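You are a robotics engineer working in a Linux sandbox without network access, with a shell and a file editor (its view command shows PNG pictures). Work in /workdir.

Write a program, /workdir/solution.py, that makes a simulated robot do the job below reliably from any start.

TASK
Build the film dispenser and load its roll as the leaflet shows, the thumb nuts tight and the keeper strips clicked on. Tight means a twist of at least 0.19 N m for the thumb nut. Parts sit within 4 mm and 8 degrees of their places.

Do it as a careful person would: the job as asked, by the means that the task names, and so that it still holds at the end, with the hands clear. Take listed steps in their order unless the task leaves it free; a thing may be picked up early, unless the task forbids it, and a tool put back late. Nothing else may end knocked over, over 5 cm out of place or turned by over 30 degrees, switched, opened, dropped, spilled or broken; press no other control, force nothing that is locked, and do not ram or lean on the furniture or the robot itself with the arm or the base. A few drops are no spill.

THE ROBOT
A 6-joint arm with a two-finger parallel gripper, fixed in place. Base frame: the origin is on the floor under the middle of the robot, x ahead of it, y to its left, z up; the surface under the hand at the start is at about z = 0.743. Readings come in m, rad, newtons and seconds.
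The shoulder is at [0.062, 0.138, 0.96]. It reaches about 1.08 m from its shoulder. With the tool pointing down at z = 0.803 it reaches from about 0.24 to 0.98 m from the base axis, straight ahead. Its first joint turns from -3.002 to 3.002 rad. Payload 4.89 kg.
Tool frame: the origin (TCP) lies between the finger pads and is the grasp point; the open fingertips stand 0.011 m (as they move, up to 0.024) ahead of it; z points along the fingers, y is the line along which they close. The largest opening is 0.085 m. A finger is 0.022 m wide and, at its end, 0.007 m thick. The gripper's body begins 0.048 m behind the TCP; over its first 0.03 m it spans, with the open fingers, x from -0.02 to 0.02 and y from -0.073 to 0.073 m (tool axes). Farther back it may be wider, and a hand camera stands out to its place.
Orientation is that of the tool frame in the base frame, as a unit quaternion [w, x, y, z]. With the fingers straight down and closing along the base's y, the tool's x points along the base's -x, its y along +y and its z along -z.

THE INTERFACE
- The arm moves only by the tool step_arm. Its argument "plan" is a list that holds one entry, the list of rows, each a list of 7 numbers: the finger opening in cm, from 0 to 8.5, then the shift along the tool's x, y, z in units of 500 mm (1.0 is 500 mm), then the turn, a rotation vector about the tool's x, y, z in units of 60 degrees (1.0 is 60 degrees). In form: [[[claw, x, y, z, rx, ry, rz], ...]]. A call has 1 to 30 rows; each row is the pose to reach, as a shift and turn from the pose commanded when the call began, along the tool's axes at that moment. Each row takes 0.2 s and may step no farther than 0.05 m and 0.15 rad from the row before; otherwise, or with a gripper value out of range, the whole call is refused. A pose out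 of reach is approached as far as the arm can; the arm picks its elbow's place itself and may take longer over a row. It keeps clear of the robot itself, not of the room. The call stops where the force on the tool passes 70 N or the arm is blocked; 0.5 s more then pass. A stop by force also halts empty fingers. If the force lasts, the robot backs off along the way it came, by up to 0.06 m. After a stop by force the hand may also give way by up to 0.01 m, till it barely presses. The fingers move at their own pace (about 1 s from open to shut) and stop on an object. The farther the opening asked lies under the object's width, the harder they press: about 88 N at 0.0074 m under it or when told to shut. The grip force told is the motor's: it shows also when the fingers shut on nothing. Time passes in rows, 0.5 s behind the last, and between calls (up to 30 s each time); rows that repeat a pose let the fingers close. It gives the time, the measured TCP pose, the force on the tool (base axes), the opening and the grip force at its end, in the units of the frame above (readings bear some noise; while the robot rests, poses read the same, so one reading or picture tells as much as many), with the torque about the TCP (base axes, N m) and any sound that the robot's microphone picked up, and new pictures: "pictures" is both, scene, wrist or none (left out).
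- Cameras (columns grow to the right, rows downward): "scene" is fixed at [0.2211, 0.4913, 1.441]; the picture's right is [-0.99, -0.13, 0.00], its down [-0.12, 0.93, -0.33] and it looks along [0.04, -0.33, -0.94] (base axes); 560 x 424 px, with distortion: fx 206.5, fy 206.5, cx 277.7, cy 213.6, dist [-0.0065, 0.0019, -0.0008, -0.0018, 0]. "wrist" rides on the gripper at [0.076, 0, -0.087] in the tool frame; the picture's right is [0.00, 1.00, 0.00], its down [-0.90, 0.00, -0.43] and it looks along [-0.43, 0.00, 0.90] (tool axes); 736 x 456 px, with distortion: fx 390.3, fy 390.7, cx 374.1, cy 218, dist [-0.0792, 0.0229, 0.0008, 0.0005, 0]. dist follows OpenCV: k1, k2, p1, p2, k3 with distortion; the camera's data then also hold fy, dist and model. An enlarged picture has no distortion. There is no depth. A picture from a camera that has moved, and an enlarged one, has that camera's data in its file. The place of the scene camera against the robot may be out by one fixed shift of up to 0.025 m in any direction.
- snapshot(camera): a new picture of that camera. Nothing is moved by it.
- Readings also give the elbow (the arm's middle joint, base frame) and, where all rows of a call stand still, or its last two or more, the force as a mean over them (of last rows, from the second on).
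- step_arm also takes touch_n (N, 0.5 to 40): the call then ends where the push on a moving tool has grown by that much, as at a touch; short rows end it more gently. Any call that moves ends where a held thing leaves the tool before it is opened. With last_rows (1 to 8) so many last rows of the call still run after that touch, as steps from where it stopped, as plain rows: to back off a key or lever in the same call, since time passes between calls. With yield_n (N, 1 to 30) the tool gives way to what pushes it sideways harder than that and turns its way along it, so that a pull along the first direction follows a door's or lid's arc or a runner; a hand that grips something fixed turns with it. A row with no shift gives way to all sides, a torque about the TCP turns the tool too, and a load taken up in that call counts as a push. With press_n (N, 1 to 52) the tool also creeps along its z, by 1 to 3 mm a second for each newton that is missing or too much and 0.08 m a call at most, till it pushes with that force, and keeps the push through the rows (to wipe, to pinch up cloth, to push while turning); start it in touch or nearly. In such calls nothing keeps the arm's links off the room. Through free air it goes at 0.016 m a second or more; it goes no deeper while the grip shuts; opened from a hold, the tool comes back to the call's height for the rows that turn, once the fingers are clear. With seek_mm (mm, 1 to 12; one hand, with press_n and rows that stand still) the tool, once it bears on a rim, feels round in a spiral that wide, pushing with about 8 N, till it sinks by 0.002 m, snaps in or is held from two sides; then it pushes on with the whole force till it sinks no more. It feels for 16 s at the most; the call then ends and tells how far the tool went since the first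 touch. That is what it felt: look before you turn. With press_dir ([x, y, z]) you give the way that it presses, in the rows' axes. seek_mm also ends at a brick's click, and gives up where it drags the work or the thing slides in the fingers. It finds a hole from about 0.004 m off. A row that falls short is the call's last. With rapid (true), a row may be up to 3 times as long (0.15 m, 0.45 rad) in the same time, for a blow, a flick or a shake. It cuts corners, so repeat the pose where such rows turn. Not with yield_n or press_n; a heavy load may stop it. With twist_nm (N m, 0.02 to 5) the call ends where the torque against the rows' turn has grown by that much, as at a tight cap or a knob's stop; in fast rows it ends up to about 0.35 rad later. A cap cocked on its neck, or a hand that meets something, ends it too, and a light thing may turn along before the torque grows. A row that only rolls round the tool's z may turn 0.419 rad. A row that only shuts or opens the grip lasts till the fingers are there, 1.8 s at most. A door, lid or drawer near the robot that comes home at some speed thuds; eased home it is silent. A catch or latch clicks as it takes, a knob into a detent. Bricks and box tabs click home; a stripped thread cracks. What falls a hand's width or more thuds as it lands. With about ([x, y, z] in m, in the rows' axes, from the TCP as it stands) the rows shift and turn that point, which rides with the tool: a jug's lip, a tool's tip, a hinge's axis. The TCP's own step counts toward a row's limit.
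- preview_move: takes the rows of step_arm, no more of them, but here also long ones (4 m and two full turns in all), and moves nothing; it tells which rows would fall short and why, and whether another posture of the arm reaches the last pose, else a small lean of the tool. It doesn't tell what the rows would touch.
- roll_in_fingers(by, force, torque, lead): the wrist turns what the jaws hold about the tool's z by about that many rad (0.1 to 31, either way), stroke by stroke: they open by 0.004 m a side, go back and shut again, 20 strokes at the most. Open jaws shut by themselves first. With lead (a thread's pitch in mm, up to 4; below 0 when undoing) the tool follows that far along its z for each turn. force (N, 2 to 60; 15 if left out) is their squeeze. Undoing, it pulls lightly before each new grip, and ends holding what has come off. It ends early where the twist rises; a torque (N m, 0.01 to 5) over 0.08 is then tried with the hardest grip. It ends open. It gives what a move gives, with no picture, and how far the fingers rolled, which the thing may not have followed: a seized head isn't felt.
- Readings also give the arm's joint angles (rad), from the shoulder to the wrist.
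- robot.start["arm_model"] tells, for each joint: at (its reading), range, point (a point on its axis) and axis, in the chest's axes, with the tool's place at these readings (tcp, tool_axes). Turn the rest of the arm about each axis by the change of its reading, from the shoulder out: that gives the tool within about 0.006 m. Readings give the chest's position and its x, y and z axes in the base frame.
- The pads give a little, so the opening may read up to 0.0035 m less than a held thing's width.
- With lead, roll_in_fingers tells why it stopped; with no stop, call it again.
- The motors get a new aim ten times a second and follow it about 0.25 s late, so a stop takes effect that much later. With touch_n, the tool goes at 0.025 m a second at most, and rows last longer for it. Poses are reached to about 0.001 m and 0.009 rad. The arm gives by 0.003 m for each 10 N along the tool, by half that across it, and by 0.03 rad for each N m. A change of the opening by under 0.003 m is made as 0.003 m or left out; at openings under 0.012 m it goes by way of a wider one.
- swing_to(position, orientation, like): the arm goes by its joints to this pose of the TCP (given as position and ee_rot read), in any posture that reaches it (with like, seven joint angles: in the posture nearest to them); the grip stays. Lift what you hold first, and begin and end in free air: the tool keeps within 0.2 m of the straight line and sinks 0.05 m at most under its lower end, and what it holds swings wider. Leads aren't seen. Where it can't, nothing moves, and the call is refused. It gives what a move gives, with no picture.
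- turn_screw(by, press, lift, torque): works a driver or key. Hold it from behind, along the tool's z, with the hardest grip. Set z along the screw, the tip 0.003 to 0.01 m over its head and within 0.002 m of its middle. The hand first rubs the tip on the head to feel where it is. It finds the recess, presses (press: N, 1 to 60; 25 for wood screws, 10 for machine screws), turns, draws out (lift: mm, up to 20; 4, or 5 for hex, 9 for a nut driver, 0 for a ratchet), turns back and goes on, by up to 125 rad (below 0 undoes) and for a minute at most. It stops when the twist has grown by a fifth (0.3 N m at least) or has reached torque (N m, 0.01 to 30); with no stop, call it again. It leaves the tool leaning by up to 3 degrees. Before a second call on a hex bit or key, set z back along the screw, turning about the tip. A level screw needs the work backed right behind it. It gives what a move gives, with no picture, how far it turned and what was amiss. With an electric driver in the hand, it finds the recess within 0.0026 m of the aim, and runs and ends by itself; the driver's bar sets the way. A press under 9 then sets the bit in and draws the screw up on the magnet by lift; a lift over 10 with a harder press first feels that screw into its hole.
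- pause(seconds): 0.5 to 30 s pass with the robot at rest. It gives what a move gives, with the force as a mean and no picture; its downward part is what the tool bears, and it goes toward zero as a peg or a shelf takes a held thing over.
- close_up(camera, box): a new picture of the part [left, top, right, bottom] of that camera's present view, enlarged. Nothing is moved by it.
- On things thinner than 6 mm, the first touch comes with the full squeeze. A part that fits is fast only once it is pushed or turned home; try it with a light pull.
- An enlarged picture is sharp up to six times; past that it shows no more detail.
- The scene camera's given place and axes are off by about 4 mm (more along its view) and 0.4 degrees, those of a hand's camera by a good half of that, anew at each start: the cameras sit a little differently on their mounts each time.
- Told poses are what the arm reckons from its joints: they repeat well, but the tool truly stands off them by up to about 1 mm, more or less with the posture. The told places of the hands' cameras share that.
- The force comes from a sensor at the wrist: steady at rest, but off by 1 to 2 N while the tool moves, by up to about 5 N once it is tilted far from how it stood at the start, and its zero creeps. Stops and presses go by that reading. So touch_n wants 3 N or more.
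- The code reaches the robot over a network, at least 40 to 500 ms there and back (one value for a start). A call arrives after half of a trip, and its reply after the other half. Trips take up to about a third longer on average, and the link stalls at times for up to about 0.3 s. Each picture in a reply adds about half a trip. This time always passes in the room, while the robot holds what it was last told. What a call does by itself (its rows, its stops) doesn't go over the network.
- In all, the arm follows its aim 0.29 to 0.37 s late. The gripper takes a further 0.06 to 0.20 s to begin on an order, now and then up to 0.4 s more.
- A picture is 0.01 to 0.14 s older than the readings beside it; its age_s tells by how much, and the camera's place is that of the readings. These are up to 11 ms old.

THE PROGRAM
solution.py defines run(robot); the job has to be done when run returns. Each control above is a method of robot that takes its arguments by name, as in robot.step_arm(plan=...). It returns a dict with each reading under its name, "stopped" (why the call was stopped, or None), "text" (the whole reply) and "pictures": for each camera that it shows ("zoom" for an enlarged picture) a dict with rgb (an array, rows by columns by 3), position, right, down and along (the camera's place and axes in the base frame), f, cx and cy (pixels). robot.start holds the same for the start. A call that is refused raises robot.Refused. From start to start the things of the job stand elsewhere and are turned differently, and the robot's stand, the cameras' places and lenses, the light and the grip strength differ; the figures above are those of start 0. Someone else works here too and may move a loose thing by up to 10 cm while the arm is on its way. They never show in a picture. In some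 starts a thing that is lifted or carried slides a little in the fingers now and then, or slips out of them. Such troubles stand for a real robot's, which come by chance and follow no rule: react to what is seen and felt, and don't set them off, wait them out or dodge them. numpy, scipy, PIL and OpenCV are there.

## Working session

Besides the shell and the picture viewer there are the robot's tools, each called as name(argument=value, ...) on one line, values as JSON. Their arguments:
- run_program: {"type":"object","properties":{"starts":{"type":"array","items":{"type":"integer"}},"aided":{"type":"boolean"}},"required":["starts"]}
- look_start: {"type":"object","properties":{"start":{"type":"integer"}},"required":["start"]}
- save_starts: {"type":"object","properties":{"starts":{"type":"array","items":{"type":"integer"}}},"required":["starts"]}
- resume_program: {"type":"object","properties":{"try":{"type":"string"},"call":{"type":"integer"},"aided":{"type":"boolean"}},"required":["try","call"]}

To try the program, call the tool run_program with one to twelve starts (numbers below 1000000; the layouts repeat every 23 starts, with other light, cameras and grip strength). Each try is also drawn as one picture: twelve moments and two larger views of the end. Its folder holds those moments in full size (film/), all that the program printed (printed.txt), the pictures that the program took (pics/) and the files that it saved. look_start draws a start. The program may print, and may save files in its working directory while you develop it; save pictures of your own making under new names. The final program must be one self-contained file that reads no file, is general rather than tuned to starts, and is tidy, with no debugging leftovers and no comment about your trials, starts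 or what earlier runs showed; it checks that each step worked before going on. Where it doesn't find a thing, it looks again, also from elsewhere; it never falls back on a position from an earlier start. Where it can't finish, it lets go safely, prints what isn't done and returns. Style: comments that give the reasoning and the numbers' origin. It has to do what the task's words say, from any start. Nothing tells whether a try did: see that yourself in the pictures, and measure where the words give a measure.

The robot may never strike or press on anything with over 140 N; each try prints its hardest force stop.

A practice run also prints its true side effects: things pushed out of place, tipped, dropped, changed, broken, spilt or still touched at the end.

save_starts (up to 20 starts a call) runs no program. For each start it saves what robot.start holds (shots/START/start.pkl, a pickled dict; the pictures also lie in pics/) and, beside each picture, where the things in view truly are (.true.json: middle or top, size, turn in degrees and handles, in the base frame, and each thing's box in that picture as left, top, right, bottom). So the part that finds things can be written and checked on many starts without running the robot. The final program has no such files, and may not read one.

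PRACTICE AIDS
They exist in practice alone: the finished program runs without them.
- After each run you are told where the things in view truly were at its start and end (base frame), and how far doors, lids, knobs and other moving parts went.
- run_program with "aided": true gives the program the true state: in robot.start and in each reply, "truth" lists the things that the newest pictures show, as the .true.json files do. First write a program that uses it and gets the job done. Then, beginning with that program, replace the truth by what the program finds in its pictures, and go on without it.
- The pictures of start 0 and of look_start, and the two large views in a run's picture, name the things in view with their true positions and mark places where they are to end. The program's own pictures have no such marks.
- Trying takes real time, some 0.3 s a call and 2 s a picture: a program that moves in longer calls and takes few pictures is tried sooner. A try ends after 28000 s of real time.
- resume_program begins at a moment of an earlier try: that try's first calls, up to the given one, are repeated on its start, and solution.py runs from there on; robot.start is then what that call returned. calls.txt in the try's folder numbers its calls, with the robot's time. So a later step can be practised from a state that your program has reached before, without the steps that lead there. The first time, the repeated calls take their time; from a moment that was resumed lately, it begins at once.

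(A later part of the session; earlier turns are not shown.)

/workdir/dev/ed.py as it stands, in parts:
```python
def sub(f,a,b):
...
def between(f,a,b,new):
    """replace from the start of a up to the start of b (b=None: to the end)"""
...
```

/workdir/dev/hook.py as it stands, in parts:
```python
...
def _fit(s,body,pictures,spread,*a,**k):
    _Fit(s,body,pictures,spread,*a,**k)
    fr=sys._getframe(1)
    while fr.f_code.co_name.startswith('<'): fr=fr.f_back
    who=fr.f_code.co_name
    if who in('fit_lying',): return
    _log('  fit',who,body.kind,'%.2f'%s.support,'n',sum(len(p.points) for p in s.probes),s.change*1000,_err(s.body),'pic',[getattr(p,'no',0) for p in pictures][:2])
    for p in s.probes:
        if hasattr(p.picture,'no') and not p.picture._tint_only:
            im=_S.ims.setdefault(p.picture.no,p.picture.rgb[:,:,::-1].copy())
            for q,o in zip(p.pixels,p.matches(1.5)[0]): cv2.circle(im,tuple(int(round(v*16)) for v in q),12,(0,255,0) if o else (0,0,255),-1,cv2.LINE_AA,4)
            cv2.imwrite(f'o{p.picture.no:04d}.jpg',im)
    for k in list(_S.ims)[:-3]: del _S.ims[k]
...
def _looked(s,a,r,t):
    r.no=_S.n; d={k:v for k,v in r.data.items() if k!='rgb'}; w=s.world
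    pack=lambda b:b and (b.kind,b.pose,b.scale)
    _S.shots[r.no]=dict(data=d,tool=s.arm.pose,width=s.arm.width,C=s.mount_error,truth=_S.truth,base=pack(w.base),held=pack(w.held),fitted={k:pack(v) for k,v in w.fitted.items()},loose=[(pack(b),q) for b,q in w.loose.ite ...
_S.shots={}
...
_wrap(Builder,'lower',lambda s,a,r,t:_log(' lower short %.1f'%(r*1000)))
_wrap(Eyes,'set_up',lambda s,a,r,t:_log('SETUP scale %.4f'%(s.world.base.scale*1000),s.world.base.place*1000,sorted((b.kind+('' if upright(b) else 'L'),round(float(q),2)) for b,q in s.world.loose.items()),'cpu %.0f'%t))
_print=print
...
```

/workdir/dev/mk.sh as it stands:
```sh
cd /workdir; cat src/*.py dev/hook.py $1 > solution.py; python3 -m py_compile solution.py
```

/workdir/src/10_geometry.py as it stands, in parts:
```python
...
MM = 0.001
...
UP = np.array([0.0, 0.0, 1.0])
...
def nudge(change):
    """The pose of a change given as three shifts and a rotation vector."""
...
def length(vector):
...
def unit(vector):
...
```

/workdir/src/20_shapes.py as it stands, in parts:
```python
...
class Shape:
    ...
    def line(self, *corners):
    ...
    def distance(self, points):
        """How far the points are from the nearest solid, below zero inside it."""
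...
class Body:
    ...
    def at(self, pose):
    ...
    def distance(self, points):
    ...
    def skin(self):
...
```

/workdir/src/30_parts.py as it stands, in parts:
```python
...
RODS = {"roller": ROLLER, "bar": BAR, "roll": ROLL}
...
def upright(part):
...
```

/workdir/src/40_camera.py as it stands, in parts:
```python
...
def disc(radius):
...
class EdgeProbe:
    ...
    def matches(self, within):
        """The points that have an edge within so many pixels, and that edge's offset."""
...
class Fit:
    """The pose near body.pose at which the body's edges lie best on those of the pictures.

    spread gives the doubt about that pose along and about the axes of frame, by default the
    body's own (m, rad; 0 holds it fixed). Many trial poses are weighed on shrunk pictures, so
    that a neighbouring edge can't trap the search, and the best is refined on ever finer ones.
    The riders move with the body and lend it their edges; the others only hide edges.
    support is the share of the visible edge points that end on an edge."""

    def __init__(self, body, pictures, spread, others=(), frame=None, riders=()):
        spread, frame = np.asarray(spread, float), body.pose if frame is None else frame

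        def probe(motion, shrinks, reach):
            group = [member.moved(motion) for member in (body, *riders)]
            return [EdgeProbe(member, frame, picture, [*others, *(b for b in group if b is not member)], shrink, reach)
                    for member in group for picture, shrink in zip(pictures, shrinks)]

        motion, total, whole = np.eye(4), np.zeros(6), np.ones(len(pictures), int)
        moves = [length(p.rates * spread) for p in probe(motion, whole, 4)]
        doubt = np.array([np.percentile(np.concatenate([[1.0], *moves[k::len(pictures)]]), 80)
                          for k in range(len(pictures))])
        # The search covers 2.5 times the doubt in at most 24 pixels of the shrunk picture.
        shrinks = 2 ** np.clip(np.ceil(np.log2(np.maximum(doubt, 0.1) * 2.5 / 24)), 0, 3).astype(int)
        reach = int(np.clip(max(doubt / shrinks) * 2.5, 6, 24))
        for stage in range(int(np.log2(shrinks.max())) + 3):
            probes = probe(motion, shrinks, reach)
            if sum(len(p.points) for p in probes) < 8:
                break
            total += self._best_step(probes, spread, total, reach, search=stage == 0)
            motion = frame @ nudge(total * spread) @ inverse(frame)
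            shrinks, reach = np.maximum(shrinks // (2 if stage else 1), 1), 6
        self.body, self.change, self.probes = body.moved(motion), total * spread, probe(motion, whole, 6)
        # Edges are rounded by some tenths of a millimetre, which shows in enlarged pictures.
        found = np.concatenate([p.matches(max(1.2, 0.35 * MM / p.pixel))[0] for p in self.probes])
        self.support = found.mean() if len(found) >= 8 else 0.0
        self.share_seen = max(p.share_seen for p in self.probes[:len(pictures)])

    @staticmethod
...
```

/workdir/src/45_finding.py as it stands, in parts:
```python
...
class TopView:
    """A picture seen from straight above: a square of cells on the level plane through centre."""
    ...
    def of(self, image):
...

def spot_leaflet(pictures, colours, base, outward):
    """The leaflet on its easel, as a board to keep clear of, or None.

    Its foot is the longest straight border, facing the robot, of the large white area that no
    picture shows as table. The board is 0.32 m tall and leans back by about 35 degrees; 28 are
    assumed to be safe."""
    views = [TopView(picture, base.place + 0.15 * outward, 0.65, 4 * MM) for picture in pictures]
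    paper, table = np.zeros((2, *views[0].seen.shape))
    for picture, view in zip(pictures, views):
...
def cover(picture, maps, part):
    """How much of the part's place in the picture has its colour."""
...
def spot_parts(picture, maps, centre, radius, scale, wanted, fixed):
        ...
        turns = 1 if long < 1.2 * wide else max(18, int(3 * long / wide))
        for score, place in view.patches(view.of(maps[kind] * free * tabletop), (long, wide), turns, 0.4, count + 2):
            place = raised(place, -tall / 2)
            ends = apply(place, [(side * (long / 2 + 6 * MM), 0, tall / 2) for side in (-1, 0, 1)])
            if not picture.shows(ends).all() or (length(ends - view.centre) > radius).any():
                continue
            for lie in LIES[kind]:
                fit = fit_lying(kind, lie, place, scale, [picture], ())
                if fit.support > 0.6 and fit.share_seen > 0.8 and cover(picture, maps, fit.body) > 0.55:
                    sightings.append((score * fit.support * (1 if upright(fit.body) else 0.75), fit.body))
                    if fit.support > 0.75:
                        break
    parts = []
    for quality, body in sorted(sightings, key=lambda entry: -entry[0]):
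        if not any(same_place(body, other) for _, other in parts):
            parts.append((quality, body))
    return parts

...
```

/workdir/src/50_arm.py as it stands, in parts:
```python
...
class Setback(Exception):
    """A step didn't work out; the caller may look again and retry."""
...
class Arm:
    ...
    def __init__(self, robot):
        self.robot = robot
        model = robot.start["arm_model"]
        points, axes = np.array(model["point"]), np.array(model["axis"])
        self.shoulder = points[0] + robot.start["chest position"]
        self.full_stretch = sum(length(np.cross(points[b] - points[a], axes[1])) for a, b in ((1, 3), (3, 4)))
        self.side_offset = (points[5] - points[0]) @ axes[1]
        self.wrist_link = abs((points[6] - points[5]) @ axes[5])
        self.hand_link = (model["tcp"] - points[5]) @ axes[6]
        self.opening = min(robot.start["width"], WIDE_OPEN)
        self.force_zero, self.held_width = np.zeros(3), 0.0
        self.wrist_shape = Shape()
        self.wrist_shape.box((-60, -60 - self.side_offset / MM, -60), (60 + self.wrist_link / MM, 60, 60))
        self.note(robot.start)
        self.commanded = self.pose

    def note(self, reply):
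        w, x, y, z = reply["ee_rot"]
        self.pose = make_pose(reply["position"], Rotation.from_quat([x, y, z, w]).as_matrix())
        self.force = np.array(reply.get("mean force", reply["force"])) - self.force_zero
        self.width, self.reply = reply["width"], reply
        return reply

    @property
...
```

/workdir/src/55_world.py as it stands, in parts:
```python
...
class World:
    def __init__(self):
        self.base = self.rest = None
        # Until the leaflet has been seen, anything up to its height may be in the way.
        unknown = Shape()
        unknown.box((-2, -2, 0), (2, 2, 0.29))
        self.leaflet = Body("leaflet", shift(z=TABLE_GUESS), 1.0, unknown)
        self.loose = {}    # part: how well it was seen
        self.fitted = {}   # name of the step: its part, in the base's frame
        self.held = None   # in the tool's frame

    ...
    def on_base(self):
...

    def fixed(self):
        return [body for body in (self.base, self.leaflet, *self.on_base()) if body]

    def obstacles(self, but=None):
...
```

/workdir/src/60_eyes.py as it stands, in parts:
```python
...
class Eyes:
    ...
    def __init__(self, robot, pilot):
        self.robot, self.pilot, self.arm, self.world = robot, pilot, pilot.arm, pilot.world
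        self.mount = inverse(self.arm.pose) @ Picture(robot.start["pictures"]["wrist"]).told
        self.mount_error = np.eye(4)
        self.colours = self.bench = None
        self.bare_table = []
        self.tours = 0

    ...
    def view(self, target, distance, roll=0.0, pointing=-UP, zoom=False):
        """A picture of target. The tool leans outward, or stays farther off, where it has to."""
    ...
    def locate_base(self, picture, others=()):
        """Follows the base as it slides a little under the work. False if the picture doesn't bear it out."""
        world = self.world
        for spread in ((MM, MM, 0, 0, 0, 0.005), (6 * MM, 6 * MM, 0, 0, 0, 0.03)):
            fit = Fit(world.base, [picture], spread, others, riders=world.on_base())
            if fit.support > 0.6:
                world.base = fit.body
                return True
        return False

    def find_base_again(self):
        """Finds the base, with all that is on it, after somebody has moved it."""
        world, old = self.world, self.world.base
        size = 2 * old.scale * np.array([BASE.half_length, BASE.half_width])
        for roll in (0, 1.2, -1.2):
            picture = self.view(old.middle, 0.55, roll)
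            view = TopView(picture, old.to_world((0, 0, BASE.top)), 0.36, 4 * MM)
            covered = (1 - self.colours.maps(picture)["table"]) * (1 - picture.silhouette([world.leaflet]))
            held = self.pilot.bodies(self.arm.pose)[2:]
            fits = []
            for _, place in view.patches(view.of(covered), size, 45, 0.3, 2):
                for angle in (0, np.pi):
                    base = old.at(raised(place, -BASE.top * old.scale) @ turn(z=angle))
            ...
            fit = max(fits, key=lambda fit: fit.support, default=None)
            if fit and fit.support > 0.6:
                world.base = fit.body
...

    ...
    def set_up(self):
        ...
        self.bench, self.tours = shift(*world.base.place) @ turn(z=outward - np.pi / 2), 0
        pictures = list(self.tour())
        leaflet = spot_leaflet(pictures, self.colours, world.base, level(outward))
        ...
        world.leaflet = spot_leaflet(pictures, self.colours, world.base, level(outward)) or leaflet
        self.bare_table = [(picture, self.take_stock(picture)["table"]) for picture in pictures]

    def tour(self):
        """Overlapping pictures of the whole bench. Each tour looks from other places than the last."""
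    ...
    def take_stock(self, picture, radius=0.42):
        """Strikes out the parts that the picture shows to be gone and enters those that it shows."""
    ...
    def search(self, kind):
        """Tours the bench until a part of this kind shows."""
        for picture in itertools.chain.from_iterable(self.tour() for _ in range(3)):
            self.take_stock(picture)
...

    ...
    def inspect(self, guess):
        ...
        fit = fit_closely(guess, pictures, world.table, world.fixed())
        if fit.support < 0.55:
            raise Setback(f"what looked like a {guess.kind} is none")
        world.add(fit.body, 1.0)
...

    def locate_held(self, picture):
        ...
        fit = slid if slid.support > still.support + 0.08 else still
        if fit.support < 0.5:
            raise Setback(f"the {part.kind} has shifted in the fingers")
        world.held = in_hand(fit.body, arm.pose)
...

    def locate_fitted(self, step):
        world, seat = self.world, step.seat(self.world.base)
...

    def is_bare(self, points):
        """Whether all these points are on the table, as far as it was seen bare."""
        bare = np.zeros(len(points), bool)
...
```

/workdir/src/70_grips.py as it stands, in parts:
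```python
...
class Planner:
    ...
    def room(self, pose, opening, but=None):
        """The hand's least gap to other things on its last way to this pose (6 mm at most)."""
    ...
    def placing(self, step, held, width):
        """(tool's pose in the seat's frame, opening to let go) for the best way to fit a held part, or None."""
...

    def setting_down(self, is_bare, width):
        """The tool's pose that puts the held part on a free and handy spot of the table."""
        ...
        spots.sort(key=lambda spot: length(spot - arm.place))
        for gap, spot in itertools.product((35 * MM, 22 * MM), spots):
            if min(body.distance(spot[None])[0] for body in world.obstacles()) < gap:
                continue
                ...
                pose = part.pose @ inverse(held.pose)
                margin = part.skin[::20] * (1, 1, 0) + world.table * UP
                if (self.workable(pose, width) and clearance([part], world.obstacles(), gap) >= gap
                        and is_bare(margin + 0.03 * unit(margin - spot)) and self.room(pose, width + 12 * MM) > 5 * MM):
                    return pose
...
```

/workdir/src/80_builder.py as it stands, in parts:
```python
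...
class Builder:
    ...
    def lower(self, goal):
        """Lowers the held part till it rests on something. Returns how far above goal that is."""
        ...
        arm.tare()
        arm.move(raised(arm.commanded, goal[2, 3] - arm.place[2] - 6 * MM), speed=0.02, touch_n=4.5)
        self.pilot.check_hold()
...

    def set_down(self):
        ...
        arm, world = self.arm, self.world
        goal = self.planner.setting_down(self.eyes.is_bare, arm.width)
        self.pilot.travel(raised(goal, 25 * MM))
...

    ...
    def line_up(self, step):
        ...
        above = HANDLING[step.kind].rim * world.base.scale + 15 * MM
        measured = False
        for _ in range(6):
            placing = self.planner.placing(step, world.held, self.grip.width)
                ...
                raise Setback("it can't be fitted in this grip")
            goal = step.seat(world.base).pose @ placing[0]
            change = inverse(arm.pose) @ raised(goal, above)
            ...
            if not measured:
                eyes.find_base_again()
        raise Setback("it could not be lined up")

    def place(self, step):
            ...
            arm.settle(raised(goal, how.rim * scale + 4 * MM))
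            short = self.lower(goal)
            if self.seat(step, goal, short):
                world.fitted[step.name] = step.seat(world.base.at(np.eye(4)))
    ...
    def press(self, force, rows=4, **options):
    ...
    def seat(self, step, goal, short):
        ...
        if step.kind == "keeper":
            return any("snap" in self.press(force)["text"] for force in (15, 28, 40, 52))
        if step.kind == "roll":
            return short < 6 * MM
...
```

View /workdir/pics/m.png

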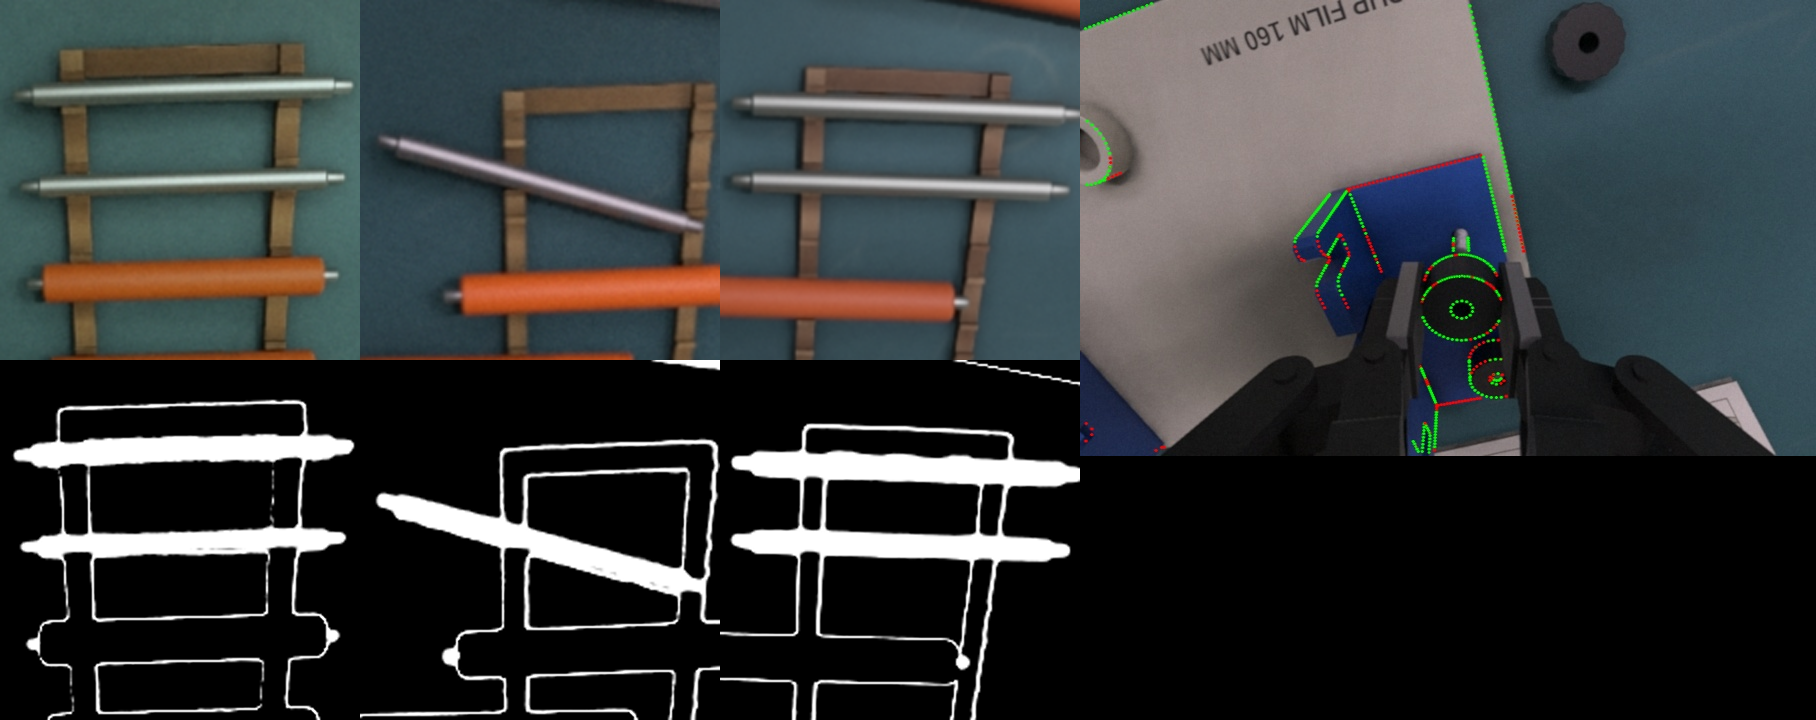

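```bash
cd /workdir && grep -h "fit locate_fitted" runs/026_start[02]/log.txt | awk '{printf "%s:%s ",$5,$6}'; echo; grep -h "fit locate_held" runs/026_start[02]/log.txt | awk 'NR%2{printf "%s:%s/",$5,$6} !(NR%2){printf "%s ",$6}'; echo; grep -h "fit pick" runs/026_start[023]/log.txt | awk '{printf "%s:%s ",$5,$6}'; echo; grep -h "fit fit_closely \(bar\|roll\)" runs/026_start*/log.txt | sed -E 's/ +/ /g' | awk '{printf "%s:%s ",$5,$6; i=index($0,"err"); print substr($0,i+4,24)}' | tr '\n' ';'
python3 - <<'EOF'
exec(open('/workdir/dev/ed.py').read())
sub(40,'''    support is the share of the visible edge points that end on an edge."""''','''    support is the share of the visible edge points that end right on an edge; it tells which of
    two fits is better. presence counts those that end near one; it tells whether the body is there."""''')
between(40,'        # Edges are rounded by some','        self.share_seen = max(','''        # Edges are rounded by some tenths of a millimetre, which shows in enlarged pictures.
        found = [np.concatenate([p.matches(max(pixels, slack / p.pixel))[0] for p in self.probes])
                 for pixels, slack in ((1.2, 0.35 * MM), (2.5, 1.2 * MM))]
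        self.support, self.presence = np.mean(found, 1) if len(found[0]) >= 8 else (0.0, 0.0)
''')
sub(45,'''                if fit.support > 0.6 and fit.share_seen > 0.8 and cover(picture, maps, fit.body) > 0.55:
                    sightings.append((score * fit.support * (1 if upright(fit.body) else 0.75), fit.body))''','''                if fit.presence > 0.65 and fit.share_seen > 0.8 and cover(picture, maps, fit.body) > 0.55:
                    sureness = fit.presence if kind in RODS else fit.support * (1 if upright(fit.body) else 0.75)
                    sightings.append((score * sureness, fit.body))''')
sub(50,'''        self.width, self.reply = reply["width"], reply
''','''        self.width, self.reply = reply["width"], reply
        self.sounds += [line for line in reply["text"].splitlines() if line.startswith("heard")]
''')
sub(50,'self.force_zero, self.held_width = np.zeros(3), 0.0','self.force_zero, self.held_width, self.sounds = np.zeros(3), 0.0, []')
sub(60,'''            if fit.support > 0.6:
                world.base = fit.body
                return True''','''            if fit.presence > 0.7:
                world.base = fit.body
                return True''')
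sub(60,'if fit and fit.support > 0.6:','if fit and fit.presence > 0.7:')
sub(60,'''        if fit.support < 0.55:
            raise Setback(f"what''','''        if fit.presence < 0.65:
            raise Setback(f"what''')
sub(60,'''        if fit.support < 0.5:
            raise Setback(f"the {part.kind} has shifted''','''        if fit.presence < 0.6:
            raise Setback(f"the {part.kind} has shifted''')
sub(60,'itertools.chain.from_iterable(self.tour() for _ in range(3))','self.tour()')
sub(60,'''        self.bare_table = [(picture, self.take_stock(picture)["table"]) for picture in pictures]
''','''        world.outline = spot_table(pictures, [self.take_stock(picture) for picture in pictures], world.base.place)
''')
sub(60,'        self.bare_table = []\n','')
between(60,'\n    def is_bare(',None,'\n\n')
sub(45,'def spot_leaflet(','''def spot_table(pictures, maps, centre):
    """The outline of the table's top, as rows of x and y."""
    views = [TopView(picture, centre, 0.8, 8 * MM) for picture in pictures]
    bare = sum(view.of(likeness["table"]) for view, likeness in zip(views, maps)) > 0.4 * sum(view.seen for view in views)
    outlines = cv2.findContours(cv2.morphologyEx(bare.astype(np.uint8), cv2.MORPH_CLOSE, disc(5)),
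                                cv2.RETR_EXTERNAL, cv2.CHAIN_APPROX_SIMPLE)[0]
    columns, rows = max(outlines, key=cv2.contourArea)[:, 0].T
    return views[0].points[rows, columns, :2].astype(np.float32)


def spot_leaflet(''')
sub(55,'self.base = self.rest = None','self.base = self.rest = self.outline = None')
sub(55,'''    def fixed(self):''','''    def inside_edge(self, point):
        """How far the point is inside the table's edge."""
        return cv2.pointPolygonTest(self.outline, (float(point[0]), float(point[1])), True)

    def fixed(self):''')
sub(70,'def setting_down(self, is_bare, width):','def setting_down(self, width):')
sub(70,'''            if min(body.distance(spot[None])[0] for body in world.obstacles()) < gap:''','''            if world.inside_edge(spot) < 0.05 or min(body.distance(spot[None])[0] for body in world.obstacles()) < gap:''')
sub(70,'''                margin = part.skin[::20] * (1, 1, 0) + world.table * UP
''','')
sub(70,'is_bare(margin + 0.03 * unit(margin - spot)) and self.room(pose, width + 12 * MM) > 5 * MM):','min(map(world.inside_edge, part.skin[::20])) > gap\n                        and self.room(pose, width + 12 * MM) > 5 * MM):')
sub(70,'(35 * MM, 22 * MM)','(35 * MM, 22 * MM, 10 * MM)')
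sub(80,'self.eyes.is_bare, arm.width','arm.width')
sub(80,'''        if fit.support < 0.5:
            raise Setback(f"the {part.kind} has been moved")''','''        if fit.presence < 0.6:
            raise Setback(f"the {part.kind} has been moved")''')
sub(80,'''            return any("snap" in self.press(force)["text"] for force in (15, 28, 40, 52))
''','''            for force in (12, 26, 40, 52):
                self.press(force)
                if any("snap" in sound for sound in arm.sounds):
                    return True
            return False
''')
sub(80,'''            short = self.lower(goal)
''','''            arm.sounds.clear()
            short = self.lower(goal)
''')
sub(80,'speed=0.02, touch_n=4.5','speed=0.014, touch_n=4.5')
sub(80,'''        measured = False
''','''        measured, seat = False, step.seat(world.base)
''')
sub(80,'goal = step.seat(world.base).pose @ placing[0]','goal = seat.pose @ placing[0]')
sub(80,'''                eyes.find_base_again()
''','''                eyes.find_base_again()
            seat = eyes.locate_seat(step, picture, held) if measured else step.seat(world.base)
''')
sub(60,'''    def locate_fitted(self, step):''','''    def locate_seat(self, step, picture, held):
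        """The step's seat, measured on the very part that takes it: the cheeks have play on their studs."""
        world, seat = self.world, step.seat(self.world.base)
        if step.kind in RODS:
            return seat
        bodies = [world.base, *world.on_base()]
        cheeks = [body for body in bodies if body.kind == "cheek" and step.kind == "keeper"]
        taker = min(cheeks, key=lambda cheek: length(cheek.place - seat.place), default=world.base)
        others = [held, *(body for body in bodies if body is not taker)]
        fit = Fit(taker, [picture], (0.5 * MM, 0.5 * MM, 0, 0, 0, 0.004), others, seat.pose)
        return seat.at(seat.pose @ nudge(fit.change))

    def locate_fitted(self, step):''')
sub('/workdir/dev/hook.py',"'%.2f'%s.support,'n'","'%.2f/%.2f'%(s.support,s.presence),'n'")
sub('/workdir/dev/hook.py',"sorted((b.kind+('' if upright(b) else 'L'),round(float(q),2)) for b,q in s.world.loose.items())","' '.join(sorted(b.kind+('' if upright(b) else 'L')+'%.0f'%(100*q) for b,q in s.world.loose.items()))")
EOF
sh dev/mk.sh
```

```text
cheek:0.85 cheek:0.88 nut:0.90 nut:0.98 nut:0.90 nut:0.88 roller:0.98 roller:0.97 bar:0.89 bar:0.90 keeper:0.95 keeper:0.71 roll:0.95 post:0.85 dish:0.97 cheek:0.81 cheek:0.87 nut:0.83 nut:0.81 nut:0.81 nut:0.85 roller:0.97 roller:0.98 bar:0.89 bar:0.87 keeper:0.95 keeper:0.63 roll:0.87 post:0.65 dish:0.93 
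cheek:0.91/0.90 cheek:0.94/0.93 nut:0.89/0.91 nut:0.82/0.86 nut:0.84/0.83 nut:0.79/0.84 roller:0.90/0.91 roller:0.88/0.89 bar:0.88/0.90 bar:0.84/0.85 keeper:0.91/0.93 keeper:0.82/0.74 roll:0.88/0.88 post:0.88/0.89 post:0.89/0.89 dish:0.92/0.92 cheek:0.92/0.91 cheek:0.91/0.90 nut:0.79/0.86 nut:0.83/0.87 nut:0.86/0.87 nut:0.77/0.82 roller:0.90/0.90 roller:0.90/0.88 bar:0.87/0.87 bar:0.80/0.78 keeper:0.93/0.89 keeper:0.96/0.77 roll:0.78/0.77 post:0.76/0.78 dish:0.89/0.88 dish:0.88/0.88 
cheek:0.87 cheek:0.88 nut:0.91 nut:0.94 nut:0.96 nut:0.93 roller:0.81 roller:0.85 bar:0.73 bar:0.81 keeper:0.96 keeper:0.96 roll:0.86 post:0.89 dish:0.94 cheek:0.88 cheek:0.95 nut:0.91 nut:0.95 nut:0.88 nut:0.83 roller:0.86 roller:0.86 bar:0.88 bar:0.83 keeper:0.98 keeper:0.97 roll:0.83 post:0.84 dish:0.92 cheek:0.94 cheek:0.94 nut:0.93 nut:0.90 nut:0.92 nut:0.94 roller:0.82 roller:0.05 roller:0.88 bar:0.84 bar:0.83 keeper:0.98 keeper:0.95 keeper:0.97 keeper:0.96 keeper:0.98 
roller:0.83 [ 0.3 0.7 -0.7] tilt 0 p;roller:0.88 [ 0.4 0. -0.3] tilt 0 pi;bar:0.68 [-0.3 0.7 -1. ] tilt 0 p;bar:0.64 [ 0.4 0.4 -1.3] tilt 0 p;roll:0.91 [0.5 0.4 0.2] tilt 0 pic;roller:0.82 [-0.2 1.6 1.4] tilt 9 pi;roller:0.84 [-0.5 1.2 1.1] tilt 0 pi;bar:0.65 [-0.5 2. -0.3] tilt 0 pi;roller:0.89 [0.3 0.3 0. ] tilt 0 pic;roller:0.88 [0.5 0.9 0.1] tilt 0 pic;bar:0.65 [-0.6 0.9 -0.7] tilt 23 ;bar:0.64 [-0.2 0.1 -0.4] tilt 0 p;roll:0.86 [0.1 0.4 1.2] tilt 3 pic;roller:0.85 [ 1. 0.7 -0.2] tilt 0 pi;roller:0.84 [ 0.7 0.5 -0.1] tilt 0 p;roller:0.88 [ 0.4 -0.2 -0.2] tilt 16;bar:0.62 [ 1.1 1. -0.9] tilt 0 pi;bar:0.65 [ 1.1 0.5 -1. ] tilt 0 p;
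```

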